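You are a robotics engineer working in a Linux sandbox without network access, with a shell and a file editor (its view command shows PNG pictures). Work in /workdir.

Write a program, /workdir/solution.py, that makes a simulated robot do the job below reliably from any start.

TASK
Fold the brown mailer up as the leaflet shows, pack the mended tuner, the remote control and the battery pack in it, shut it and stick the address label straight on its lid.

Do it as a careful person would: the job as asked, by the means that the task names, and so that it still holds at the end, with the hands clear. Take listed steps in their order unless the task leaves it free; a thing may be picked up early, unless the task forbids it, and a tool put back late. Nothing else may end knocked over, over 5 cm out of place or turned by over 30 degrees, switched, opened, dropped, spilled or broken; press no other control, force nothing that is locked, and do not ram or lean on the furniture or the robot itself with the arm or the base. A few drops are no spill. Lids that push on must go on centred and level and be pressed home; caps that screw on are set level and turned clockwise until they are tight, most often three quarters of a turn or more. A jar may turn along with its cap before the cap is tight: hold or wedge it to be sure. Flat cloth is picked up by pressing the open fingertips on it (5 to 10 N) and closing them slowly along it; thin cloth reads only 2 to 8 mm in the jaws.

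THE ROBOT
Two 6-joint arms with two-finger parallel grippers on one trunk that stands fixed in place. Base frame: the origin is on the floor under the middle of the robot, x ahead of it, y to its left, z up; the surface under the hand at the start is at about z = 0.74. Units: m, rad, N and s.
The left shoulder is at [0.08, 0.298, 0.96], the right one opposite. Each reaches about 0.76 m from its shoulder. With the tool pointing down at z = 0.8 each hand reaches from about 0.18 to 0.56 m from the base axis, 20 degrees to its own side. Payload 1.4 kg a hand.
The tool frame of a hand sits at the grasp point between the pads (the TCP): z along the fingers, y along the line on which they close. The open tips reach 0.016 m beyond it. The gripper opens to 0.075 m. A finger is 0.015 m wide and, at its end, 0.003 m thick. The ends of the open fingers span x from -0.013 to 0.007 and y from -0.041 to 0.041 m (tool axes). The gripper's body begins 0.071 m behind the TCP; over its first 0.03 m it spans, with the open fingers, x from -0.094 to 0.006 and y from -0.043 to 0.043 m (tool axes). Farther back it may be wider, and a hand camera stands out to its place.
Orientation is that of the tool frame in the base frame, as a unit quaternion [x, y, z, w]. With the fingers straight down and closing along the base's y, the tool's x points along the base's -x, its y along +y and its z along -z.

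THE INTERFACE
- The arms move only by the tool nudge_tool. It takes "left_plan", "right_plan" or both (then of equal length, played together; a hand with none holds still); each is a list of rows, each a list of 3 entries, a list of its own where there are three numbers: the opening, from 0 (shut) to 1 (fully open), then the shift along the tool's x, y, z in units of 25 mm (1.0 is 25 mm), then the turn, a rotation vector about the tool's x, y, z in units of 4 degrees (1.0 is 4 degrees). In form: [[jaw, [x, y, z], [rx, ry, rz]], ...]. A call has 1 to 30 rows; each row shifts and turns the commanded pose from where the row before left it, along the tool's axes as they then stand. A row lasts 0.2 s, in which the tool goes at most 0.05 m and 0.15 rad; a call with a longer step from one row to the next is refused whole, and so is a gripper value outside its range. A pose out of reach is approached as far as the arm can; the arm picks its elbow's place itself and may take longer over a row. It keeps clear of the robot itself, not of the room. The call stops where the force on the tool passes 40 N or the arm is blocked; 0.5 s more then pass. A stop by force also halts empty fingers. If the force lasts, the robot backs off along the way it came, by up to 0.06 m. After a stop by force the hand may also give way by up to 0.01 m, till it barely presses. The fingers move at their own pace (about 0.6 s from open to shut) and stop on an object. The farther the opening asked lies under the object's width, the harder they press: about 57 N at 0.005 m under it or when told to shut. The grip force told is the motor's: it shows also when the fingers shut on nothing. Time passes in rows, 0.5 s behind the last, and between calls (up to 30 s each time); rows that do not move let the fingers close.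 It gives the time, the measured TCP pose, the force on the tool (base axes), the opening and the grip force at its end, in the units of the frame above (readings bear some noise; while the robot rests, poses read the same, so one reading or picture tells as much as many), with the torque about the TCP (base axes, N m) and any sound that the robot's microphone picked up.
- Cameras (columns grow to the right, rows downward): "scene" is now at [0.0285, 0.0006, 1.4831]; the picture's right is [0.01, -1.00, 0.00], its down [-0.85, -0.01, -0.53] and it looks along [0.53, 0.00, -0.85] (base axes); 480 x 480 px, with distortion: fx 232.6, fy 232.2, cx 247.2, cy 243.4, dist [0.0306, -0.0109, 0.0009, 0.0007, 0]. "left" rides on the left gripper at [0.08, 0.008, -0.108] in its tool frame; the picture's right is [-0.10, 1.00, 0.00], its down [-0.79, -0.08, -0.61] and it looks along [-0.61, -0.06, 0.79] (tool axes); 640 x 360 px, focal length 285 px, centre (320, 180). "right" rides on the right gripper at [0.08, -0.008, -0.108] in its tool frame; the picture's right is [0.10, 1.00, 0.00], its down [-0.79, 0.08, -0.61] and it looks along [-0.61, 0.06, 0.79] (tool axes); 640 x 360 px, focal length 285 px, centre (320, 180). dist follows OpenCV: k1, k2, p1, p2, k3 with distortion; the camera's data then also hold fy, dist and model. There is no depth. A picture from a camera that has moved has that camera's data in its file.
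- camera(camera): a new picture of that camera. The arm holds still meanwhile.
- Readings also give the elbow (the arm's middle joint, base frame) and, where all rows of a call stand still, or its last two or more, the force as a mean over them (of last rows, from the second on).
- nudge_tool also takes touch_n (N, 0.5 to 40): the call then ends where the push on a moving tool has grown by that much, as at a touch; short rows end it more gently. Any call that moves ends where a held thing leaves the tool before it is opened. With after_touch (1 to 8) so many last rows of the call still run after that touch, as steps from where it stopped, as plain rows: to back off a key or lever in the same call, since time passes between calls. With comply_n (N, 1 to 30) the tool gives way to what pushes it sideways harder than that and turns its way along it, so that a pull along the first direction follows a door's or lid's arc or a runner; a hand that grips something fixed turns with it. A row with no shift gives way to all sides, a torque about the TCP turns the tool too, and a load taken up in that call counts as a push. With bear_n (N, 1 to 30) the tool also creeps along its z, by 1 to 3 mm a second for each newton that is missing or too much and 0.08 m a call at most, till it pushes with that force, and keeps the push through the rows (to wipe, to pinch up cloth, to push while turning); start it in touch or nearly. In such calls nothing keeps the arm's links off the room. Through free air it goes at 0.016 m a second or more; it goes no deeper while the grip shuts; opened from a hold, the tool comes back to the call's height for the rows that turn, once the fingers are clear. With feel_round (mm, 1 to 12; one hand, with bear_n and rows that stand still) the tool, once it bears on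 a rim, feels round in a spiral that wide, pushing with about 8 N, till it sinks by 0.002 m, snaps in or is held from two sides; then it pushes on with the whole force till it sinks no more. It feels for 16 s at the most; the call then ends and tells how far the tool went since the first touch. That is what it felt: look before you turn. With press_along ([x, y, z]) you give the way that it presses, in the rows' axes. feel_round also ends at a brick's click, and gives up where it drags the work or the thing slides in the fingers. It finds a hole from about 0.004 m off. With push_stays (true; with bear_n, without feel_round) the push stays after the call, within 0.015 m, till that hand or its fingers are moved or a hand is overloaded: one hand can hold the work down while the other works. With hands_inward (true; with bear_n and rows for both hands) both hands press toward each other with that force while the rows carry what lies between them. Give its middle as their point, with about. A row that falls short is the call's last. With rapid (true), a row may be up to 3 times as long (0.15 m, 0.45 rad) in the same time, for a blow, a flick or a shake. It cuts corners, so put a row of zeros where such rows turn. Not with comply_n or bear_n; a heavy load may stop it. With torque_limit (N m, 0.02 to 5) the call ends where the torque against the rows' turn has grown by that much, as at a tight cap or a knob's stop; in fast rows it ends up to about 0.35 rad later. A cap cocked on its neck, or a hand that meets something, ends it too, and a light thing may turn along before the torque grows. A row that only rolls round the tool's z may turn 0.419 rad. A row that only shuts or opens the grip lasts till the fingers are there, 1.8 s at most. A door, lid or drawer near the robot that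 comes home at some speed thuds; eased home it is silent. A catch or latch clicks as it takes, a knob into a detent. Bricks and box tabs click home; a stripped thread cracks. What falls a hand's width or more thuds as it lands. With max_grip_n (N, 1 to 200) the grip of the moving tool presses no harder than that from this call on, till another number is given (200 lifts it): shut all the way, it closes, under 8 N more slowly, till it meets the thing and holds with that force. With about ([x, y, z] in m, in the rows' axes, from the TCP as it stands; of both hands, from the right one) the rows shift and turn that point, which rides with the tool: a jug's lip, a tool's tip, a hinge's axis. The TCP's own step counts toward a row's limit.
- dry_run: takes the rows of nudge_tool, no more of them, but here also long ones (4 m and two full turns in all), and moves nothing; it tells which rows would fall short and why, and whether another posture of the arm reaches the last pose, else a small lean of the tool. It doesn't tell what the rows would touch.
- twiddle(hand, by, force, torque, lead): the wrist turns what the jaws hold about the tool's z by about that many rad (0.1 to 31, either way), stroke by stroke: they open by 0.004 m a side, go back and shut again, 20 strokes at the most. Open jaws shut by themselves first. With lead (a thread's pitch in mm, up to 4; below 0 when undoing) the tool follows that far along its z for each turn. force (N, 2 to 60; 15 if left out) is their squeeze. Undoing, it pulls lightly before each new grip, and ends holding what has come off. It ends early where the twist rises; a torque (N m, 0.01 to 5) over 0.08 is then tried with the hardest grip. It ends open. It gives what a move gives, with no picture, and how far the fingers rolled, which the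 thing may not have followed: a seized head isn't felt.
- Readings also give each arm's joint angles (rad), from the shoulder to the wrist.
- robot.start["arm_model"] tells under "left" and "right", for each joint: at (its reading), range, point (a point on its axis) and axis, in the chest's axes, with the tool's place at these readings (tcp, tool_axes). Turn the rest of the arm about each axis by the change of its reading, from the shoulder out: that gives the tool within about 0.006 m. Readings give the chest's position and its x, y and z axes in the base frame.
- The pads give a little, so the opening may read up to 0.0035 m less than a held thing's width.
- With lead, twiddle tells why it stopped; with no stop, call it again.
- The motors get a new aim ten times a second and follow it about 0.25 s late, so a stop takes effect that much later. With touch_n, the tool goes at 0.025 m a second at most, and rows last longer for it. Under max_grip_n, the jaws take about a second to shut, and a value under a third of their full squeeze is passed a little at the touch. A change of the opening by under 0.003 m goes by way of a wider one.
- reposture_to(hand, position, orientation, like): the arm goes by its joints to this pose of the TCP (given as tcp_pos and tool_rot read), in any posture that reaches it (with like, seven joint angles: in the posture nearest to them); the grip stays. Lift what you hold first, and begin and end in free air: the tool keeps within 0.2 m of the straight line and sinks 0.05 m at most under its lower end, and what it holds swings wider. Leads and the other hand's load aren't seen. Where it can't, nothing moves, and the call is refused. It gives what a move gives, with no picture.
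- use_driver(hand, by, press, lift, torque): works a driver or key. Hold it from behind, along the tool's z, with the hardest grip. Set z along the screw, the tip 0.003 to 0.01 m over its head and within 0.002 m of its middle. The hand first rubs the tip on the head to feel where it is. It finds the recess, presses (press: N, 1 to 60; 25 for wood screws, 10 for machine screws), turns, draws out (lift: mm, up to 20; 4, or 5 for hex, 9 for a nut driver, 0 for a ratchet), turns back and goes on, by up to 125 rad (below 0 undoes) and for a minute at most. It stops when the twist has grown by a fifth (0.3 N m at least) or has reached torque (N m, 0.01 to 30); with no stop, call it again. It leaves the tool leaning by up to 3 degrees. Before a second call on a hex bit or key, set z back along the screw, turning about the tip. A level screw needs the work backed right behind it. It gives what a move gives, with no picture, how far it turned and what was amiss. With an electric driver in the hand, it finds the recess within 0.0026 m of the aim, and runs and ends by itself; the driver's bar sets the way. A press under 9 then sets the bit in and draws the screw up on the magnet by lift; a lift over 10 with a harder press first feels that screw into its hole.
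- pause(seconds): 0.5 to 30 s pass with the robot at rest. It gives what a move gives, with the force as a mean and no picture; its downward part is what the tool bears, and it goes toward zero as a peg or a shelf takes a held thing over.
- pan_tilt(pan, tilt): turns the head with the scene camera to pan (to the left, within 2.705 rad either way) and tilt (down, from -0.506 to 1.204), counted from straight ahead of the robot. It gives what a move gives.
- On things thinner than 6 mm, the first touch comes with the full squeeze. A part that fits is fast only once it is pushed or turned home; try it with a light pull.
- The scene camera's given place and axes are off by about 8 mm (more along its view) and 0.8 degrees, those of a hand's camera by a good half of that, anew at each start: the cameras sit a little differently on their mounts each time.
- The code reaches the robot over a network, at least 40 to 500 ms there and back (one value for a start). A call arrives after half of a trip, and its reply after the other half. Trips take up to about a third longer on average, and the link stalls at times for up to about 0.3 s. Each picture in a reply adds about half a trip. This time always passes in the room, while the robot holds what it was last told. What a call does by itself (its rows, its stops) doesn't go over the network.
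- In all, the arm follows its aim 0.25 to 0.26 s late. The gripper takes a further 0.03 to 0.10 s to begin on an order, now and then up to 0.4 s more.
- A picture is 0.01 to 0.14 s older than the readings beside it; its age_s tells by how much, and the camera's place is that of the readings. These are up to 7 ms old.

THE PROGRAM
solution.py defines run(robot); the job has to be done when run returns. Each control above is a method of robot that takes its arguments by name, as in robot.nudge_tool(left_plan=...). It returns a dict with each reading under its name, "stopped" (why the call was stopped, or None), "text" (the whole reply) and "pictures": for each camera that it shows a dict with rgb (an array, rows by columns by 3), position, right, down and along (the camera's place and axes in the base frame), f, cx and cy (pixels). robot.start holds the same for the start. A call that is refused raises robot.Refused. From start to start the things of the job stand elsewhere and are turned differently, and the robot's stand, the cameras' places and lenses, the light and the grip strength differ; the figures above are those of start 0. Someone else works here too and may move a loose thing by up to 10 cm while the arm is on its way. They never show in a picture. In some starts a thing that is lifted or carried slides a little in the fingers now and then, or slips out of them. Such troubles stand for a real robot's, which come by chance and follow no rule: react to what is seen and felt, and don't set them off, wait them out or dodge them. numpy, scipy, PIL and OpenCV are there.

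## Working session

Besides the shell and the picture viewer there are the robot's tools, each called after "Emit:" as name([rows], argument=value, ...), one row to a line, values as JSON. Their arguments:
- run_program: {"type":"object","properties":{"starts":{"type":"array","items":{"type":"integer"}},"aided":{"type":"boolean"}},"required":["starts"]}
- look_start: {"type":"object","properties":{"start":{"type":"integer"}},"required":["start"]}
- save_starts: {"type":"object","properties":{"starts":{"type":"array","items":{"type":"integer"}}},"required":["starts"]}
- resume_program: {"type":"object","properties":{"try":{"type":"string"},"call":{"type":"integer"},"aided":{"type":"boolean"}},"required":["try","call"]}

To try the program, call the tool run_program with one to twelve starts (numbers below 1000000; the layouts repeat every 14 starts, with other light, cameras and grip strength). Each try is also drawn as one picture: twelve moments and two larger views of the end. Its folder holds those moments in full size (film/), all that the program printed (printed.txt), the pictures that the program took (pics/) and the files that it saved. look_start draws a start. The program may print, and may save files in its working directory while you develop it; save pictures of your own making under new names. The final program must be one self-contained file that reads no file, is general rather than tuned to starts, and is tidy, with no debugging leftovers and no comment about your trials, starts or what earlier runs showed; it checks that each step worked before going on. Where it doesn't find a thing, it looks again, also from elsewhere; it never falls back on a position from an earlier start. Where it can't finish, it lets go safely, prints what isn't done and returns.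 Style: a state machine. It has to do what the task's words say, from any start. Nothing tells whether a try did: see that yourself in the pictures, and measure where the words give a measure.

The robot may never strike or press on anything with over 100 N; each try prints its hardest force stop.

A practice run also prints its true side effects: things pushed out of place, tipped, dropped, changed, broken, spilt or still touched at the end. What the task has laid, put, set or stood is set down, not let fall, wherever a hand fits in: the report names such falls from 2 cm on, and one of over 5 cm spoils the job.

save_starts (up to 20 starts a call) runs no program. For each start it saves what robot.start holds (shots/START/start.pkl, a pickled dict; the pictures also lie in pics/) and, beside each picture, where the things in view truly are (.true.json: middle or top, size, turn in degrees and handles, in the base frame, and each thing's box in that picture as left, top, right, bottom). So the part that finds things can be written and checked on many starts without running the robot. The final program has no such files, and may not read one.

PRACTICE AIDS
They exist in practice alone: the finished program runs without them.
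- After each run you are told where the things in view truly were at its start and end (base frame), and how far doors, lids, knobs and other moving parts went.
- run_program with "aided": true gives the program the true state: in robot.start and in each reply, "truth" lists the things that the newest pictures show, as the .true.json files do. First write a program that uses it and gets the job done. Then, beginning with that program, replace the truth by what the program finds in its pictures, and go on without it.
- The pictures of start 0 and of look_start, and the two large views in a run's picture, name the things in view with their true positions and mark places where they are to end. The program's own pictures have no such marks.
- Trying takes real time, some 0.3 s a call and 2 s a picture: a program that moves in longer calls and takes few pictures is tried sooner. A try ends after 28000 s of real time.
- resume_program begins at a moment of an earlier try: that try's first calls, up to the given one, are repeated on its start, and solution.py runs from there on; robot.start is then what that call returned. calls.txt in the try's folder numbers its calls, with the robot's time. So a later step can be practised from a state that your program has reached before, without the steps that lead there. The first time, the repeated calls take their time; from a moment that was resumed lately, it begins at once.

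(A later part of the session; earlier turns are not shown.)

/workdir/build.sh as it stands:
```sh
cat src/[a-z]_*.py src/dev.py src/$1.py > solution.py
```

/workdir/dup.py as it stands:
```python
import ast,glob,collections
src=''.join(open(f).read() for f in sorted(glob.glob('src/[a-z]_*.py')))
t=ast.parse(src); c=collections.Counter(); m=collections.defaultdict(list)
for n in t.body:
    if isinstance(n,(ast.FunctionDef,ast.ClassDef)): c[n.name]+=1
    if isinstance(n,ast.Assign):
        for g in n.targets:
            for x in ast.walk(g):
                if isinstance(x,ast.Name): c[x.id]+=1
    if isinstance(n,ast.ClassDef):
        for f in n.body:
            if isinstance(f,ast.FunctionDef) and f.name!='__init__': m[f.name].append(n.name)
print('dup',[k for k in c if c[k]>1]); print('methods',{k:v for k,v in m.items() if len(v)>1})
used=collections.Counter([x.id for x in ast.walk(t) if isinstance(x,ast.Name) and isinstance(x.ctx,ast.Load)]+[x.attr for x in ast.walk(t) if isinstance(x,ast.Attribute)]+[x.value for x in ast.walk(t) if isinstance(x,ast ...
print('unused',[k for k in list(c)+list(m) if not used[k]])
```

Emit:
resume_program(try="112_start118", call=308, aided=true)

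```text
start 118: the program crashed; ended at 593 s after 0 calls; force stops 0; side effects: none; picture: runs/116_start118/film.png
truly, at the start (base frame, m): brown mailer middle [0.298, 0.048, 0.741], turned -74.0 degrees; mended tuner middle [0.492, 0.353, 0.749], turned -19.0 degrees; brown mailer inside top [0.302, 0.049, 0.743], turned -74.0 degrees; remote control middle [0.335, 0.376, 0.748], turned -68.0 degrees; battery pack middle [0.642, 0.268, 0.748], turned 142.0 degrees; address label middle [0.338, -0.325, 0.815], turned -104.0 degrees; brown mailer right front ear middle [0.238, -0.104, 0.741], turned to -0.0 degrees (shut 90.0, open 0.0); brown mailer right outer wall middle [0.337, -0.087, 0.741], turned to -0.0 degrees (shut 90.0, open 0.0); brown mailer front wall middle [0.201, 0.02, 0.741], turned to 0.0 degrees (shut 90.0, open 0.0); brown mailer right wall top middle [0.348, -0.125, 0.741], turned to 0.0 degrees (shut 90.0, open 0.0); brown mailer right inner wall middle [0.358, -0.163, 0.741], turned to 0.0 degrees (shut 90.0, open 0.0); brown mailer left back ear middle [0.357, 0.199, 0.741], turned to 0.0 degrees (shut 90.0, open 0.0); brown mailer left wall top middle [0.248, 0.22, 0.741], turned to 0.0 degrees (shut 90.0, open 0.0); brown mailer left inner wall middle [0.237, 0.258, 0.741], turned to 0.0 degrees (shut 90.0, open 0.0); brown mailer left outer wall middle [0.259, 0.182, 0.741], turned to 0.0 degrees (shut 90.0, open 0.0); brown mailer right back ear middle [0.429, -0.049, 0.741], turned to 0.0 degrees (shut 90.0, open 0.0)
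truly, at the end (base frame, m): brown mailer middle [0.477, 0.089, 0.741], turned -98.0 degrees; mended tuner middle [0.454, 0.426, 0.749], turned 3.0 degrees; brown mailer inside top [0.481, 0.088, 0.743], turned -98.0 degrees; remote control middle [0.599, 0.439, 0.748], turned -76.0 degrees; battery pack middle [0.642, 0.545, 0.748], turned 110.0 degrees; address label middle [0.338, -0.325, 0.815], turned -104.0 degrees; label feeder middle [0.37, -0.333, 0.777], turned -104.0 degrees; brown mailer left front ear middle [0.416, 0.225, 0.775], turned to 17.5 degrees (shut 90.0, open 0.0); folded grey t-shirt middle [0.408, 0.611, 0.769], turned -89.0 degrees; brown mailer left inner wall middle [0.503, 0.286, 0.778], turned to 1.7 degrees (shut 90.0, open 0.0); folded grey t-shirt middle [0.425, 0.616, 0.749], turned -91.0 degrees; brown mailer left wall top middle [0.501, 0.265, 0.745], turned to 56.3 degrees (shut 90.0, open 0.0); green t-shirt middle [0.578, -0.356, 0.763], its own corners (two of the hem, then the upper outer ends) [[0.646, -0.296, 0.746], [0.562, -0.377, 0.742], [0.535, -0.191, 0.741], [0.7, -0.264, 0.741]], the middle of its top edge [0.594, -0.22, 0.748], 21% lying open; brown mailer left outer wall middle [0.496, 0.227, 0.742], turned to 0.2 degrees (shut 90.0, open 0.0); brown mailer left lid wing middle [0.593, 0.193, 0.872], turned to -0.3 degrees (shut 90.0, open 0.0); brown mailer front wall middle [0.392, 0.1, 0.771], turned to 53.1 degrees (shut 90.0, open 0.0)
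truly, parts that move: brown mailer right front ear turns from 90 (shut) to 0 (open) degrees: -0 at the start, -0 to -0 on the way, -0 at the end; brown mailer right outer wall turns from 90 (shut) to 0 (open) degrees: -0 at the start, -0 to -0 on the way, -0 at the end; brown mailer front wall turns from 90 (shut) to 0 (open) degrees: 0 at the start, 0 to 53.1 on the way, 53.1 at the end; brown mailer right wall top turns from 90 (shut) to 0 (open) degrees: 0 at the start, 0 to 0 on the way, 0 at the end; brown mailer right inner wall turns from 90 (shut) to 0 (open) degrees: 0 at the start, 0 to 0 on the way, 0 at the end; brown mailer left back ear turns from 90 (shut) to 0 (open) degrees: 0 at the start, 0 to 0 on the way, 0 at the end; brown mailer left wall top turns from 90 (shut) to 0 (open) degrees: 0 at the start, 0 to 56.3 on the way, 56.3 at the end; brown mailer left inner wall turns from 90 (shut) to 0 (open) degrees: 0 at the start, 0 to 1.7 on the way, 1.7 at the end
Traceback (most recent call last):
  File "solution.py", line 2500, in run
    machine(j,'retake_wing',('hold_right_ears','release'))
    ~~~~~~~^^^^^^^^^^^^^^^^^^^^^^^^^^^^^^^^^^^^^^^^^^^^^^^
  File "solution.py", line 2481, in machine
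    STATE = state; state = j.step(state)
                           ~~~~~~^^^^^^^
  File "solution.py", line 2256, in step
    return getattr(self, state)()
           ~~~~~~~~~~~~~~~~~~~~^^
  File "solution.py", line 1282, in retake_wing
    self.draw_near()
    ~~~~~~~~~~~~~~^^
TypeError: Goods.draw_near() missing 1 required positional argument: 'thing'
```

```bash
cd /workdir; grep -v "fold_ear+[79]:\|clicks_under\|let_go" runs/115_*/log.txt | cut -c1-150 | head -48; echo; head -32 runs/116_*/log.txt | cut -c1-150
```

```text
#232 bear_on+2: (449,115)y5 t1 B=88 rfe=88 rbe=89 | re(5,1,1)F(5,3,8)w2.0
#233 bear_on+3: (448,114)y5  | re(-1,0,0)F(-3,-2,8)w2.0
#234 bear_on+4: (448,114)y5  | re(0,-3,1)F(-6,-2,19)w2.0
## square_front_wall call 234 t 439 20:15:02
   LOOK#238 square_front_wall+6 q0.40 0.9s mv(0,-0,-0) err(2,1,0.6) F=90 B=86/87
## raise_side call 238 t 441 20:15:08
   LOOK#243 fold_ear+8 q0.43 0.7s mv(-4,-0,0) err(-2,-0,0.7) B=83/88
#245 fold_ear+10: (447,114)y6 lfe=172 rfe=90 | le(0,3,-4)F(3,1,2)
#246 fold_ear+12: (447,114)y6 lfe=93 | le(-3,-1,0)F(3,1,-3)
   LOOK#250 fold_ear+14 q0.42 0.7s mv(3,-1,1) err(1,-1,0.7) lfe=94/93
   LOOK#256 fold_ear+8 q0.44 0.6s mv(1,2,-0) err(2,2,0.6) B=87/88
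#258 fold_ear+10: (447,114)y6 lbe=172 | le(-1,-1,-2)F(-3,1,3)
#259 fold_ear+12: (447,114)y6 lbe=91 | le(0,0,-1)F(-3,-1,2)
   LOOK#263 fold_ear+14 q0.41 0.7s mv(-1,-3,-0) err(1,-2,0.2) lbe=92/91
#264 raise_side+19: (447,114)y6  | le(-3,-2,-1)F(3,1,-2)
#265 raise_side+21: (447,114)y6 Lid=-2 | le(0,0,0)F(-3,-3,1)
   LOOK#269 raise_side+22 q0.37 0.6s mv(1,6,0) err(3,5,0.5) 
#270 raise_side+23: (451,109)y4 t15 rfe=87 ro=15 | re(2,-6,0)F(5,2,7)w2.0
#271 raise_side+24: (452,109)y4 t15  | le(-4,-1,-4)F(0,2,1)
#272 raise_side+25: (450,113)y4 rfe=89 lo=37 lt=2 li=1 ro=3 | le(0,3,2)F(0,4,2) re(5,-8,2)F(-5,-6,14)w2.0
   LOOK#276 raise_side+27 q0.40 0.7s mv(0,-6,-2) err(0,-0,0.7) lo=38/38
#277 raise_side+32: (450,113)y4 lo=89 lt=-1 li=-1 | le(-5,-4,7)F(3,3,-3)
#278 raise_side+34: (450,113)y4 lo=51 | le(0,0,-3)F(-2,-1,2)
## roll_side call 278 t 509 20:16:39
#279 roll_side+16: (450,113)y4  | le(0,1,-5)F(-2,-2,2)
   LOOK#283 roll_side+17 q0.36 0.8s mv(0,0,-0) err(0,0,0.7) lo=52/51
#284 roll_side+18: (450,113)y4 lo=90 lt=61 li=13 | le(-4,4,-4)F(0,2,0)
   LOOK#288 roll_side+20 q0.42 0.5s mv(1,-0,-0) err(1,-0,0.5) lt=60/62
#289 roll_side+21: (450,113)y4 lt=100 li=21 | le(-4,-1,-2)F(-3,2,2)
#290 roll_side+22: (450,113)y4 lfe=92 lt=70 li=104 | le(-3,-2,10)F(1,0,9)w12.8
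#291 roll_side+23: (450,113)y4 lfe=90 lt=72 li=108 | le(-2,-1,10)F(1,0,6)w8.8
## latch_side call 291 t 532 20:17:12
#292 latch_side+10: (450,113)y4 lt=78 li=101 | le(-2,-1,9)F(0,-1,2)w11.2
   LOOK#296 latch_side+11 q0.47 0.5s mv(0,-0,1) err(1,-0,1.4) 
   !! heard: click, click
#297 latch_side+12: (450,113)y4 lt=82 li=97 | le(-6,-1,-2)F(4,-1,-2)w11.2
#298 latch_side+13: (451,113)y4 lt=91 li=88 | le(-9,-3,4)F(-5,0,20)w11.2
#304 leave_wall+2: (451,113)y4 rbe=61 | re(1,-1,-3)F(0,-1,-4)
#308 latch_side+18: (451,113)y4  | le(-3,-2,3)F(1,-2,0)w12.8
#311 leave_wall+2: (451,113)y4  | le(-1,-1,2)F(0,1,-3)
## finish_side call 311 t 571 20:17:54
## change_sides call 311 t 571 20:17:54 {} ['the mailer is not folded up', 'the mended tuner is not packed', 'the battery pack is not packed', 'the re

## retake_wing call 308 t 593 20:18:32
```

```bash
cd /workdir && sed -i 's/draw_near/draw_by_floor/' src/g_walls.py && python3 dup.py; bash build.sh exp74
```

```text
dup []
methods {'toward': ['Pose', 'Frame'], 'at': ['EdgeMap', 'Bench']}
unused ['run']
```

Emit:
resume_program(try="112_start118", call=308, aided=true)

```text
start 118: the program ran to its end; ended at 678 s after 44 calls; force stops 0; side effects: parcel front is still touched; picture: runs/117_start118/film.png
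truly, at the start (base frame, m): brown mailer middle [0.298, 0.048, 0.741], turned -74.0 degrees; mended tuner middle [0.492, 0.353, 0.749], turned -19.0 degrees; brown mailer inside top [0.302, 0.049, 0.743], turned -74.0 degrees; remote control middle [0.335, 0.376, 0.748], turned -68.0 degrees; battery pack middle [0.642, 0.268, 0.748], turned 142.0 degrees; address label middle [0.338, -0.325, 0.815], turned -104.0 degrees; brown mailer right front ear middle [0.238, -0.104, 0.741], turned to -0.0 degrees (shut 90.0, open 0.0); brown mailer right outer wall middle [0.337, -0.087, 0.741], turned to -0.0 degrees (shut 90.0, open 0.0); brown mailer front wall middle [0.201, 0.02, 0.741], turned to 0.0 degrees (shut 90.0, open 0.0); brown mailer right wall top middle [0.348, -0.125, 0.741], turned to 0.0 degrees (shut 90.0, open 0.0); brown mailer right inner wall middle [0.358, -0.163, 0.741], turned to 0.0 degrees (shut 90.0, open 0.0); brown mailer left back ear middle [0.357, 0.199, 0.741], turned to 0.0 degrees (shut 90.0, open 0.0); brown mailer left wall top middle [0.248, 0.22, 0.741], turned to 0.0 degrees (shut 90.0, open 0.0); brown mailer left inner wall middle [0.237, 0.258, 0.741], turned to 0.0 degrees (shut 90.0, open 0.0); brown mailer left outer wall middle [0.259, 0.182, 0.741], turned to 0.0 degrees (shut 90.0, open 0.0); brown mailer right back ear middle [0.429, -0.049, 0.741], turned to 0.0 degrees (shut 90.0, open 0.0)
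truly, at the end (base frame, m): brown mailer middle [0.454, 0.108, 0.741], turned -86.0 degrees; mended tuner middle [0.454, 0.426, 0.749], turned 3.0 degrees; brown mailer inside top [0.458, 0.108, 0.743], turned -86.0 degrees; battery pack middle [0.642, 0.545, 0.748], turned 110.0 degrees; address label middle [0.338, -0.325, 0.815], turned -104.0 degrees; brown mailer front wall middle [0.389, 0.104, 0.778], turned to 89.3 degrees (shut 90.0, open 0.0); brown mailer left front ear middle [0.39, 0.231, 0.777], turned to 17.2 degrees (shut 90.0, open 0.0); brown mailer left back ear middle [0.495, 0.21, 0.784], turned to 90.5 degrees (shut 90.0, open 0.0); brown mailer left outer wall middle [0.445, 0.247, 0.742], turned to 0.3 degrees (shut 90.0, open 0.0); brown mailer right front ear middle [0.424, 0.001, 0.777], turned to 81.4 degrees (shut 90.0, open 0.0); brown mailer back wall middle [0.529, 0.112, 0.776], turned to 71.5 degrees (shut 90.0, open 0.0); brown mailer right inner wall middle [0.467, -0.111, 0.742], turned to 0.0 degrees (shut 90.0, open 0.0); brown mailer right wall top middle [0.465, -0.072, 0.742], turned to 0.1 degrees (shut 90.0, open 0.0); brown mailer left wall top middle [0.443, 0.286, 0.745], turned to 55.3 degrees (shut 90.0, open 0.0); brown mailer right outer wall middle [0.462, -0.032, 0.742], turned to 0.0 degrees (shut 90.0, open 0.0); brown mailer left inner wall middle [0.441, 0.307, 0.778], turned to 1.5 degrees (shut 90.0, open 0.0)
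truly, parts that move: brown mailer right front ear turns from 90 (shut) to 0 (open) degrees: -0 at the start, -0 to 81.4 on the way, 81.4 at the end; brown mailer right outer wall turns from 90 (shut) to 0 (open) degrees: -0 at the start, -0 to 0.1 on the way, 0 at the end; brown mailer front wall turns from 90 (shut) to 0 (open) degrees: 0 at the start, 0 to 89.3 on the way, 89.3 at the end; brown mailer right wall top turns from 90 (shut) to 0 (open) degrees: 0 at the start, 0 to 0.1 on the way, 0.1 at the end; brown mailer right inner wall turns from 90 (shut) to 0 (open) degrees: 0 at the start, 0 to 0.1 on the way, 0 at the end; brown mailer left back ear turns from 90 (shut) to 0 (open) degrees: 0 at the start, 0 to 90.6 on the way, 90.5 at the end; brown mailer left wall top turns from 90 (shut) to 0 (open) degrees: 0 at the start, 0 to 56.3 on the way, 55.3 at the end; brown mailer left inner wall turns from 90 (shut) to 0 (open) degrees: 0 at the start, 0 to 1.7 on the way, 1.5 at the end
```

```bash
cd /workdir; head -36 runs/117_*/log.txt | cut -c1-150
```

```text
## retake_wing call 308 t 593 20:21:52
#309 draw_by_floor+7: (477,89)y-8 F=53 B=75 Lid=-2 lfe=18 rfe=81 lbe=91 rbe=61 | le(-2,-1,-3)F(-5,2,-1)
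#310 hold_down+1: (477,89)y-8 lt=56 | le(-4,1,-5)F(1,0,2)
#311 hold_down+2: (477,89)y-8  | le(-3,1,1)F(1,-1,5)
#312 hold_down+3: (477,89)y-8  | le(-3,0,0)F(-6,3,7)
#313 slide+8: (453,94)y-8 B=70 | le(11,-2,2)F(4,-1,1)
#314 catch_up+6: (446,97)y-8  | le(0,2,1)F(5,-1,1)
#315 let_up+1: (445,98)y-8  | le(2,2,0)F(0,1,-2)
   LOOK#319 draw_by_floor+12 q0.39 3.2s mv(42,-7,-1) err(6,-1,-0.4) rw=-5/0
#320 park+1: (445,98)y-8 li=2 | le(-1,1,-3)F(-2,-3,-3) re(-1,-1,0)F(3,-1,2)
#321 retake_wing+20: (445,98)y-8  | re(-9,-1,-33)F(7,0,-2)
   LOOK#327 retake_wing+21 q0.38 0.5s mv(-5,6,-0) err(1,5,-0.8) B=70/69 Lid=-7/-1 T=6/0 rw=-5/0
#328 retake_wing+22: (445,98)y-9  | re(1,0,16)F(-5,0,0)
#329 retake_wing+23: (435,101)y-9 t1 B=63 rw=-4 | re(-1,-2,-8)F(-8,-1,2)w2.0
## raise_front_wall call 329 t 637 20:22:29
#330 raise_front_wall+18: (422,100)y-8 t1 B=75 Lid=1 rw=5 | re(-5,-1,-6)F(0,-1,2)w2.0
#331 raise_front_wall+19: (422,100)y-8 t1  | le(-2,2,-3)F(-3,0,-1)
   LOOK#335 raise_front_wall+20 q0.45 0.5s mv(-18,-10,6) err(2,3,0.7) F=52/52 B=77/75 rw=-5/5
   !! miss left 3 [ 20  25 169 -62  64 -82]
#336 raise_front_wall+22: (437,103)y-11 t1 F=43 lo=1 rw=2 | le(1,0,-3)F(-2,1,2) re(0,-1,-6)F(1,0,4)w2.0
#337 raise_front_wall+28: (434,103)y-11 t1 F=45 | le(4,2,8)F(2,-1,0)w2.4
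#338 raise_front_wall+33: (436,103)y-10 t1 F=88 B=78 Lid=-0 rw=3 | le(9,-3,5)F(-4,-2,9)w2.4
#339 raise_front_wall+35: (437,103)y-10 B=75 rw=1 | re(0,1,-3)F(-4,0,1)
#340 raise_front_wall+36: (438,103)y-9  | re(-2,0,1)F(4,1,0)
   LOOK#344 raise_front_wall+38 q0.41 0.8s mv(13,3,-3) err(0,1,-0.8) F=90/88 B=76/75 rw=-7/1
#345 slide+8: (454,108)y3 B=72 | le(11,-4,6)F(4,0,-1)w2.4
   LOOK#349 slide_home+6 q0.44 0.7s mv(-1,-1,2) err(-1,-0,0.3) rw=-2
#350 bear_on+2: (454,108)y3  | le(10,-4,5)F(-2,1,13)w2.4
#351 bear_on+3: (454,108)y4  | le(2,0,0)F(-3,1,4)w2.4
#352 bear_on+4: (454,108)y4  | le(1,0,1)F(-3,3,14)w2.4
## hold_right_ears call 352 t 678 20:23:28 {'raise_side': 1} ['the mailer is not folded up', 'the mended tuner is not packed', 'the battery pack is no
```

```bash
cd /workdir && ls src && wc -l src/*.py && cat src/z_machine.py
```

```text
a_motion.py
b_cam.py
c_blank.py
d_mailer.py
d_track.py
d_wares.py
dev.py
e_bench.py
exp60.py
exp61.py
exp62.py
exp63.py
exp64.py
exp65.py
exp66.py
exp67.py
exp70.py
exp71.py
exp72.py
exp73.py
exp74.py
g_walls.py
h_sides.py
i_goods.py
j_lid.py
k_label.py
kin.py
z_machine.py
   374 src/a_motion.py
    43 src/b_cam.py
   271 src/c_blank.py
    50 src/d_mailer.py
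   196 src/d_track.py
    57 src/d_wares.py
   153 src/dev.py
   182 src/e_bench.py
     2 src/exp60.py
     3 src/exp61.py
     8 src/exp62.py
     9 src/exp63.py
     9 src/exp64.py
     4 src/exp65.py
    17 src/exp66.py
     3 src/exp67.py
     6 src/exp70.py
     9 src/exp71.py
    19 src/exp72.py
     5 src/exp73.py
     8 src/exp74.py
   228 src/g_walls.py
   257 src/h_sides.py
   308 src/i_goods.py
   150 src/j_lid.py
   122 src/k_label.py
    45 src/kin.py
   101 src/z_machine.py
  2639 total


# ---------------------------------------------------------------- the state machine
# Each state is a method that gives the name of the next one. A state that fails leads to release and assess,
# which go back to the state that fits what is seen.

MOST_VISITS, MOST_FAILURES, MOST_FAILURES_IN_ALL = 20, 5, 14
CARRYING_PANELS = ("front", "back", "lid", *[(name, s) for name in ("outer", "top") for s in (1, -1)])


class Job(Label):
    surveyed = False

    def step(self, state):
        self.visits[state] += 1
        try:
            require(self.visits[state] <= MOST_VISITS, "it gets no further")
            return getattr(self, state)()
        except (Failed, ValueError, self.robot.Refused) as trouble:
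            print(f"{state}: {trouble}")
        self.failures[state] += 1
        if state == "give_up":
            return "done"
        return "release" if self.failures[state] < MOST_FAILURES and sum(self.failures.values()) < MOST_FAILURES_IN_ALL else "give_up"

    def survey(self):
        first_view = self.find_blank()
        self.measure_arms()
        view = self.measure_head(first_view)
        self.goods = {thing: self.seek(thing, self.left, TABLE, view) for thing in BERTHS}
        self.map_table(view)
        self.choose_places()
        self.surveyed = True
        return "make_room"

    def release(self):
        """The hands ease off, let go of all but the label, back away and park; one that holds the mailer goes last."""
        self.rest_here(self.both)
        if self.carried:
            with suppress(Failed):
                self.take_back()
        for arm in sorted(self.both, key=lambda arm: holds(arm, (ONE_CARD[0], THREE_CARDS[1]))):
            if np.linalg.norm(arm.goal.p - self.parked(arm).p) > 0.05:
                jaw = 0.0 if self.peeled_from and arm is self.right else min(arm.width + 0.025, JAW_MAX)
                self.move({arm: arm.goal.but(jaw=jaw)}, rest=4, lead=0, max_grip_n=200)
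                back = arm.goal.but(0.005 * Z - 0.08 * arm.goal.R[:, 2])
                self.move({arm: back}, {arm: back.but(np.clip(TABLE + 0.18 - back.p[2], 0.01, 0.07) * Z)}, speed=0.06)
                self.move(*[{arm: pose} for pose in arm.by_joints(self.parked(arm).but(jaw=jaw))])
        return "check_feeder" if self.peeled_from else "assess" if self.surveyed else "survey"

    def assess(self):
        """All cameras look how far the mailer is folded, now that its panels are free to spring back."""
        sprung = {panel: min(deg, 75 if panel in WINGS or "ear" in panel[0] else 45) for panel, deg in self.folds.items()}
        guesses = [dict(self.folds), sprung, {**sprung, "back": min(self.folds["back"], 70)}]
        with suppress(Failed):
            self.match_mailer({}, guesses)
        turn = 60 - 12 * ((self.visits["assess"] - 1) % 3)
        self.move({arm: Pose(self.box.o + (-0.04, arm.side * 0.27, 0.17), ori(-arm.side * turn, 25), JAW_MAX) for arm in self.both}, speed=0.2)
        self.match_mailer(dict.fromkeys(CARRYING_PANELS, 50), guesses)
        self.match_mailer({panel: 8 if panel in CARRYING_PANELS else 20 if panel in WINGS and self.goods else 70 for panel in HINGED}, [self.folds])
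        self.park()
        return self.folding_state() if self.rolling_hand else self.closing_state()

    def folding_state(self):
        arm, folds = self.rolling_hand, self.folds
        if folds["outer", arm.side] > 80 and folds["top", arm.side] + folds["inner", arm.side] > 150:
            return "finish_side" if self.clicks >= (2 if self.failures["latch_side"] < 2 else 1) else "retake_side"
        if arm is self.right:
            return "change_sides"
        return "retake_wing" if folds["back"] + folds["lid"] > 12 else "make_room"

    def closing_state(self):
        if self.goods:
            return "reach_in" if self.lies_at(self.packing_place, 0.025, 8) else "turn_tray"
        if "lid" in self.fast:
            return "turn_parcel"
        if self.folds["lid"] < 54:
            return "bend_lid_wings"
        return "return_to_lid" if folded("tuck", self.folds, 0.329 * X)[0] > -0.075 else "lift_lid"

    def give_up(self):
        self.release()
        return "done"

    def left_undone(self):
        if self.rolling_hand:
            yield "the mailer is not folded up"
        for thing in self.goods:
            yield f"the {thing.name} is not packed"
        if "lid" not in self.fast:
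            yield "the lid is not shut"
        if not self.label_is_straight:
            yield "the address label is not stuck straight on the lid"


def run(robot):
    job, state = Job(robot), "survey"
    while state != "done":
        state = job.step(state)
    undone = list(job.left_undone())
    print("Not done: " + "; ".join(undone) if undone else "The mailer is folded, packed, shut and labelled.")
```

```bash
cd /workdir && cat src/a_motion.py src/b_cam.py
```

```text
import re
from collections import Counter, namedtuple
from contextlib import suppress
from copy import copy

import cv2
import numpy as np
from scipy import ndimage
from scipy.optimize import least_squares
from scipy.spatial import KDTree
from scipy.spatial.transform import Rotation

# ---------------------------------------------------------------- geometry

X, Y, Z = np.eye(3)
HANDS = ("left", "right")
DOWN = np.diag([-1.0, 1.0, -1.0])
TIP = np.array([0.0, 0.0, 0.016])  # end of the fingers in the tool frame
JAW_MAX = 0.075


def vec(*v):
    return np.array(v, float)


def unit(v):
    return np.asarray(v, float) / np.linalg.norm(v)


def expm(w):
    return cv2.Rodrigues(np.asarray(w, float))[0]


def logm(R):
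    return Rotation.from_matrix(R).as_rotvec()


def rot(axis, deg):
    return expm(unit(axis) * np.radians(deg))


def sind(deg):
    return np.sin(np.radians(deg))


def cosd(deg):
    return np.cos(np.radians(deg))


def wrap(deg, period=360.0):
    return (deg + period / 2) % period - period / 2


def ori(yaw=0.0, pitch=0.0, roll=0.0):
    """Fingers down, leaned by pitch toward the heading yaw, then rolled about themselves."""
    return rot(Z, yaw) @ rot(Y, -pitch) @ DOWN @ rot(Z, roll)


def corners(low, high):
    return np.stack(np.meshgrid(*zip(low, high)), -1).reshape(-1, len(low))


def rod(a, b, radius):
    """Points that span a rod with round ends."""
    ball = radius * np.array([unit(np.subtract(way, 1)) for way in np.ndindex(3, 3, 3) if way != (1, 1, 1)])
    return np.vstack([a + ball, b + ball])


def newton_step(misses, x, size=1e-5):
    """One Gauss-Newton step toward the least squares of misses(x)."""
    r = misses(x)
    J = np.array([misses(x + size * e) - r for e in np.eye(len(x))]).T / size
    return x - np.linalg.lstsq(J, r, rcond=None)[0]


class Failed(Exception):
    """A step did not work."""


def require(condition, otherwise):
    if not condition:
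        raise Failed(otherwise)


# ---------------------------------------------------------------- arms

JOINTS = [0, 1, 3, 4, 5, 6]
STIFFNESS = vec(80, 80, 80, 10, 10, 10)  # N m / rad
LAG = vec(0, 0, 0, 0.45, 0.45, 0.45)  # rows by which the wrist follows later than the arm
PLAY = np.radians([0.22, 0.09, 0.0, 0.04, 0.09, 0.08])  # by which a link trails its motor
# An arm's errors: link angles minus motor readings (6), shift of the tool (3), shift and turn of the camera's mount (6).
ERROR_GUESS = np.r_[np.radians([0.0, 0.0, 0.4, 0.0, 0.0, 0.0]), np.zeros(9)]
ERROR_SPREAD = np.r_[np.radians([0.5, 0.5, 0.5, 3.0, 3.0, 3.0]), [0.002] * 3, [0.004] * 3, [0.008] * 3]
MIDDLE_POSTURE = vec(0.0, 0.55, 1.5, 0.9, 1.57, 0.0)
LIMIT_MARGIN = 0.10
MOST_STRAIN = vec(0.093, 0.27)  # m, rad; a hand that trails its aim by much more counts as blocked
WRIST, CAMERA = vec(-0.044, 0, -0.185), vec(0.08, 0, -0.124)  # from the fingertips, in the tool's axes
FINGER = (((0.007, 0), (-0.007, 0), (-0.04, 0.037), (-0.06, 0.051), (-0.06, 0.085), (0.007, 0.085)),  # x and depth behind the tip
          ((-0.06, 0.051), (-0.094, 0.062), (-0.094, 0.085), (-0.06, 0.085)))


def off_beam(p, R):
    """The nearest place ahead of p at which a hand's camera and wrist clear the beam that carries the arms."""
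    needs = [0.15 + np.sqrt(radius ** 2 - max(0, z - 0.89) ** 2) - x
             for (x, _, z), radius in ((p + R @ CAMERA, 0.043), (p + R @ WRIST, 0.062)) if z < 0.89 + radius]
    return p + max([0, *needs]) * X


class Pose:
    """Where the fingertips are to be, the opening, and the force that they are to exert."""

    def __init__(self, p, R, jaw=0.0, push=(0, 0, 0)):
        self.p, self.R, self.jaw, self.push = np.array(p, float), R, jaw, np.array(push, float)

    def but(self, by=(0, 0, 0), jaw=None, push=(0, 0, 0)):
        return Pose(self.p + by, self.R, self.jaw if jaw is None else jaw, push)

    def toward(self, other, s):
        return Pose(self.p + s * (other.p - self.p), self.R @ expm(s * logm(self.R.T @ other.R)),
                    self.jaw + s * (other.jaw - self.jaw), self.push + s * (other.push - self.push))


class Arm:
    def __init__(self, start, hand):
        model, chest = start["arm_model"][hand], np.array(start["chest position"])
        self.hand = hand
        self.side = 1 if hand == "left" else -1
        self.q0 = np.array(model["at"])[JOINTS]
        self.limits = np.array(model["range"])[JOINTS] + [LIMIT_MARGIN, -LIMIT_MARGIN]
        self.limits[2, 0] = 0.42  # the elbow stays bent
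        self.points = np.array(model["point"])[JOINTS] + chest
        self.axes = np.array([unit(model["axis"][j]) for j in JOINTS])
        self.R0 = Rotation.from_matrix(np.array(model["tool_axes"]).T).as_matrix()
        self.p0 = np.array(model["tcp"]) + chest + self.R0 @ TIP
        self.read(start)
        self.sent, self.aim_known = Pose(self.p0 - self.R0 @ TIP, self.R0, self.width), True
        self.way = np.zeros(6)
        self.set_errors(ERROR_GUESS)
        self.miss = 0.0
        self.q_goal = self.drawn = self.q.copy()
        self.goal = Pose(*self.true_fk(self.q)[:2], self.width)

    def read(self, reply):
        self.q = np.array(reply[self.hand + "_joint angles"])[JOINTS]
        self.width = reply[self.hand + "_gripper_width"]
        self.force = np.array(reply[self.hand + "_ft_force"])

    def aim_is_reading(self, reply):
        self.sent = Pose(reply[self.hand + "_tcp_pos"], Rotation.from_quat(reply[self.hand + "_tool_rot"]).as_matrix(), self.sent.jaw)
        self.aim_known = False

    def chain(self, q):
        """Fingertip place and tool axes, and a point and the direction of each joint's axis."""
        R, t = np.eye(3), np.zeros(3)
        points, axes = np.zeros((6, 3)), np.zeros((6, 3))
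        for i in range(6):
            points[i], axes[i] = R @ self.points[i] + t, R @ self.axes[i]
            R = R @ expm(self.axes[i] * (q[i] - self.q0[i]))
            t = points[i] - R @ self.points[i]
        return R @ self.p0 + t, R @ self.R0, points, axes

    def fk(self, q):
        """Fingertip place, tool axes and Jacobian as the robot itself reckons them."""
        p, R, points, axes = self.chain(q)
        a, r = axes.T, (p - points).T
        return p, R, np.concatenate([a[[1, 2, 0]] * r[[2, 0, 1]] - a[[2, 0, 1]] * r[[1, 2, 0]], a])

    def set_errors(self, errors):
        self.errors, self.offset, self.mount = errors, errors[:6], errors[9:]
        self.shift = errors[6:9] + self.fk(MIDDLE_POSTURE)[0] - self.fk(MIDDLE_POSTURE + self.offset)[0]

    def true_fk(self, q):
        p, R, J = self.fk(q + self.offset)
        return p + self.shift, R, J

    def solve(self, p, R, q=None):
        """Joint readings that bring the fingertips to a pose, and by how much they miss it."""
        q = (self.q_goal if q is None else q).copy()
        weight = vec(1, 1, 1, 0.1, 0.1, 0.1)
        for _ in range(60):
            pc, Rc, J = self.true_fk(q)
            e = weight * np.r_[p - pc, logm(R @ Rc.T)]
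            J = weight[:, None] * J
            dq = np.linalg.solve(J.T @ J + 2e-5 * np.eye(6), J.T @ e)
            stuck = ((q <= self.limits[:, 0]) & (dq < 0)) | ((q >= self.limits[:, 1]) & (dq > 0))
            if stuck.any():
                J[:, stuck] = 0
                dq = np.linalg.solve(J.T @ J + 2e-5 * np.eye(6), J.T @ e)
            if np.abs(dq).max() < 1e-4:
                break
            q = np.clip(q + dq * min(1.0, 0.3 / np.abs(dq).max()), *self.limits.T)
        return q, np.linalg.norm(e)

    def falls_short(self, pose):
        return self.solve(pose.p, pose.R, self.facing(pose.p))[1]

    def reaches(self, pose):
        """Whether the hand can take a pose with the elbow well bent, clear of the beam that carries the arms."""
        if (pose.p + pose.R @ WRIST)[0] < 0.215 or (pose.p + pose.R @ CAMERA)[0] < 0.19:
            return False
        q, miss = self.solve(pose.p, pose.R, self.facing(pose.p))
        return miss < 0.001 and q[2] > 0.6

    def by_joints(self, pose):
        """A way to a pose on which the joints turn evenly, so that it stays within reach, and the hand does not sink."""
        last, lowest = self.solve(pose.p, pose.R, self.facing(pose.p))[0], min(self.goal.p[2], pose.p[2])
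        way = [Pose(*self.true_fk(q)[:2], pose.jaw) for q in np.linspace(self.q_goal, last, 12)]
        return [step.but(max(0, lowest - step.p[2]) * Z) for step in way]

    def facing(self, p):
        """The middle posture, turned toward a point."""
        return MIDDLE_POSTURE + np.radians([self.bearing(p), 0, 0, 0, 0, 0])

    def bearing(self, p):
        return np.degrees(np.arctan2(p[1] - self.points[0, 1], p[0] - self.points[0, 0]))

    def friction(self, q):
        """How far each joint trails its aim (rad); the shoulder's share grows with its load."""
        shoulder = np.clip(0.0165 + 0.016 * np.sin(q[1]), 0.010, 0.031)
        return vec(0.005, shoulder, 0.0175, 0.015, 0.0125, 0.0125) + PLAY

    @property
    def now(self):
        return Pose(*self.true_fk(self.q - PLAY * self.way)[:2], self.goal.jaw)

    def parts(self):
        """The arm as it stands, as convex clouds of points."""
        p, R, points, axes = self.chain(self.q + self.offset)
        wrist = p + R @ WRIST
        shoulder, elbow, forearm = [point + axes[3] * (axes[3] @ (wrist - point)) for point in points[1:4]]
        hand = [[(x, s * (self.width / 2 + thick), -d) for x, d in profile for thick in (0, 0.003 + 0.28 * d)] for s in (1, -1) for profile in FINGER]
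        hand += [corners((-0.096, -0.05, -0.125), (0.008, 0.05, -0.075)), rod(WRIST, vec(-0.044, 0, -0.13), 0.036),
                 rod(vec(-0.02, 0, -0.138), CAMERA, 0.014), rod(CAMERA, CAMERA + [0.01, 0, -0.015], 0.028)]
        parts = [p + np.array(part) @ R.T for part in hand]
        parts += [rod(wrist, wrist + self.side * 0.07 * axes[4], 0.042), rod(wrist, forearm, 0.048), rod(forearm, elbow, 0.05), rod(elbow, shoulder, 0.06)]
        return [part + self.shift for part in parts]

    def aims(self, poses, lead):
        """Aims for a run of poses; each joint's aim leads by its friction and by the push asked for."""
        aims = []
        if not self.goal.push.any():
            self.drawn = self.q - PLAY * self.way
        for pose in poses:
            q, miss = self.solve(pose.p, pose.R)
            self.miss = max(self.miss, miss)
            J = self.fk(q)[2]
            give = J[:3].T @ pose.push / STIFFNESS
            give /= max(1.0, *np.linalg.norm((J @ give).reshape(2, 3), axis=1) / MOST_STRAIN)
            change = q + 0.2 * give - self.drawn
            moving = np.abs(change) > 0.002
            self.way = np.where(moving, np.sign(change), self.way)
            self.drawn = self.drawn + change * moving
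            aim = np.clip(q + lead * self.way * self.friction(q) + give + LAG * (q - self.q_goal), *(self.limits + [-0.03, 0.03]).T)
            p, R, _ = self.fk(aim)
            aims.append(Pose(off_beam(p, R) - R @ TIP, R, pose.jaw))
            self.q_goal, self.goal = q, pose
        return aims

    def row(self, aim):
        shift = self.sent.R.T @ (aim.p - self.sent.p)
        turn = np.degrees(logm(self.sent.R.T @ aim.R))
        self.sent = aim
        return [float(np.clip(aim.jaw / JAW_MAX, 0, 1)), (shift / 0.025).tolist(), (turn / 4).tolist()]


def between(first, keys, shift, turn, load=np.inf):
    """Fills in steps between keys, each {arm: Pose}, so that none is longer than the bounds."""
    last, steps = dict(first), []
    for key in keys:
        n = 1
        for arm, pose in key.items():
            was = last[arm]
            size = max(np.linalg.norm(pose.p - was.p) / shift, np.linalg.norm(logm(was.R.T @ pose.R)) / turn,
                       np.linalg.norm(pose.push - was.push) / load)
            n = max(n, int(np.ceil(size - 1e-6)))
        steps += [{arm: was.toward(key.get(arm, was), i / n) for arm, was in last.items()} for i in range(1, n + 1)]
        last.update(key)
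    return steps


class Body:
    def __init__(self, robot):
        self.robot = robot
        self.arms = {hand: Arm(robot.start, hand) for hand in HANDS}
        self.left, self.right = self.arms["left"], self.arms["right"]
        self.both = (self.left, self.right)
        self.reply = robot.start
        self.clicks, self.still = 0, False

    def other(self, arm):
        return self.right if arm is self.left else self.left

    def take(self, reply):
        self.reply = reply
        self.clicks += sum(line.count("click") for line in reply["text"].splitlines() if line.startswith("heard"))
        for arm in self.both:
            arm.read(reply)
            if "commanded pose is now the measured one" in reply["text"] or arm.hand + " hand out of reach" in reply["text"]:
                arm.aim_is_reading(reply)

    def agree_on_aims(self):
        """After a stop or a row that fell short the robot's aim is known only roughly, so it is set anew."""
        for arm in self.both:
            if not arm.aim_known:
                with suppress(self.robot.Refused):
                    reply = self.robot.reposture_to(hand=arm.hand, position=arm.sent.p.tolist(), like=self.reply[arm.hand + "_joint angles"],
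                                                    orientation=Rotation.from_matrix(arm.sent.R).as_quat().tolist())
                    arm.aim_known = True
                    self.take(reply)

    def move(self, *keys, speed=0.12, rest=1, lead=1.0, **options):
        """Goes through keys, each {arm: Pose}; the arms of one key arrive together."""
        arms = [arm for arm in self.arms.values() if any(arm in key for key in keys)]
        steps = between({arm: arm.goal for arm in arms}, keys, 0.2 * speed, min(0.1, 0.02 + speed), min(2.5, 40 * speed))
        steps += steps[-1:] * rest
        for i in range(0, len(steps), 26):
            aims = zip(*[arm.aims([step[arm] for step in steps[i:i + 26]], lead) for arm in arms])
            self.play([dict(zip(arms, aim)) for aim in aims], options)

    def settle(self):
        """Waits till the arms have stopped swinging."""
        for _ in range(5):
            if self.still:
                return
            before = [arm.q for arm in self.both]
            self.take(self.robot.pause(seconds=0.5))
            self.still = np.allclose(before, [arm.q for arm in self.both], atol=0.0065)

    def regain_aims(self):
        """A jolt can shift the robot's aim untold, so an empty hand that rests far from its goal is sent there anew."""
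        for arm in self.both:
            goal, off = arm.goal, np.linalg.norm(arm.now.p - arm.true_fk(arm.q_goal)[0])
            if off > 0.027 and not goal.push.any() and abs(arm.width - goal.jaw) < 0.0012:
                self.rest_here([arm])
                self.move({arm: goal}, speed=0.05)

    def rest_here(self, arms):
        for arm in arms:
            arm.aim_is_reading(self.reply)
            arm.q_goal, arm.goal = arm.q.copy(), arm.now
        self.agree_on_aims()

    def catch_up(self, arms, within=0.004):
        """Hands that friction has held back pull harder, till they are level with their goals."""
        for _ in range(3):
            behind = {arm: (arm.goal.p - arm.now.p) * [1, 1, 0] for arm in arms}
            if max(np.linalg.norm(lag) for lag in behind.values()) < within:
                return
            self.move({arm: arm.goal.but(push=arm.goal.push + np.clip(170 * lag, -3, 3)) for arm, lag in behind.items()}, speed=0.03)

    def grip(self, arms, jaw, force=200, rest=3):
        """Sets the opening of some hands, which otherwise go on as they are."""
        self.move({arm: arm.goal.but(jaw=jaw, push=arm.goal.push) for arm in arms}, rest=rest, max_grip_n=force)

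    def play(self, aims, options):
        """Sends aims as rows. Goes on gently after the fingers have lost touch, and once after a jolt; any other stop fails the step."""
        self.still, jolts = False, 0
        while aims:
            before = {arm: arm.sent for arm in self.both}
            aims = between({arm: arm.sent for arm in aims[0]}, aims, 0.049, 0.148)
            plans = {arm.hand + "_plan": [arm.row(aim[arm]) for aim in aims[:30]] for arm in aims[0]}
            self.take(self.robot.nudge_tool(**plans, **options))
            stopped, stop = self.reply["stopped"], re.search(r"stopped in row (\d+).*(left the tool|passed its limit)", self.reply["text"])
            self.agree_on_aims()
            jolts += bool(stop) and stop[2] != "left the tool"
            if stop and jolts < 2:
                aims = [{**before, **aim} for aim in aims[int(stop[1]) - 1:]]
                aims[:1] = between({arm: arm.sent.but(jaw=aim.jaw) for arm, aim in aims[0].items()}, aims[:1], 0.007, 0.06)
            elif stopped:
                for arm in self.both:
                    arm.q_goal, arm.goal = arm.q.copy(), arm.now
                raise Failed(f"the arms were {stopped}")
            else:
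                aims = aims[30:]


# ---------------------------------------------------------------- pictures

class View:
    """A picture with its camera; p and R (columns right, down, along) may be corrected afterwards."""
    doubt = (0.008, 0.012)  # m, rad by which they may be off

    def __init__(self, picture):
        self.rgb = self.raw = np.asarray(picture["rgb"], np.uint8)
        self.robot = np.zeros(self.rgb.shape[:2], bool)  # where it shows the robot's own parts
        self.p = np.array(picture["position"], float)
        self.R = Rotation.from_matrix(np.array([picture[k] for k in ("right", "down", "along")]).T).as_matrix()
        self.f = vec(picture["f"], picture.get("fy", picture["f"]))
        self.c = vec(picture["cx"], picture["cy"]) - 0.5
        self.dist = np.array(picture.get("dist", np.zeros(5)), float)
        self.size = self.rgb.shape[1::-1]

    def balance(self, gain):
        self.rgb = np.minimum(self.raw * gain + 0.5, 255 * min(1, *gain)).astype(np.uint8)

    def project(self, points, p=None, R=None):
        local = (np.asarray(points) - (self.p if p is None else p)) @ (self.R if R is None else R)
        depth = np.maximum(local[..., 2], 1e-3)
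        x, y = np.clip(local[..., 0] / depth, -50, 50), np.clip(local[..., 1] / depth, -50, 50)
        if self.dist.any():
            k1, k2, p1, p2, _ = self.dist
            r2 = np.minimum(x * x + y * y, 2.5)
            gain = 1 + r2 * (k1 + k2 * r2) + 2 * (p1 * y + p2 * x)
            x, y = x * gain + p2 * r2, y * gain + p1 * r2
        return np.stack([x * self.f[0] + self.c[0], y * self.f[1] + self.c[1]], -1)

    def inside(self, pixels, margin=0):
        return ((pixels >= margin) & (pixels <= np.array(self.size) - 1 - margin)).all(-1)

    def warp(self, points, image=None):
        """The picture's colours at a grid of points."""
        uv = self.project(points).astype(np.float32)
        return cv2.remap(self.rgb if image is None else image, uv[..., 0], uv[..., 1], cv2.INTER_LINEAR)

    def samples(self, points, image):
        """An image's values at those of a grid of points that are in view and not behind the robot."""
        return self.warp(points, image)[self.warp(points, np.float32(~self.robot)) > 0.99]
```

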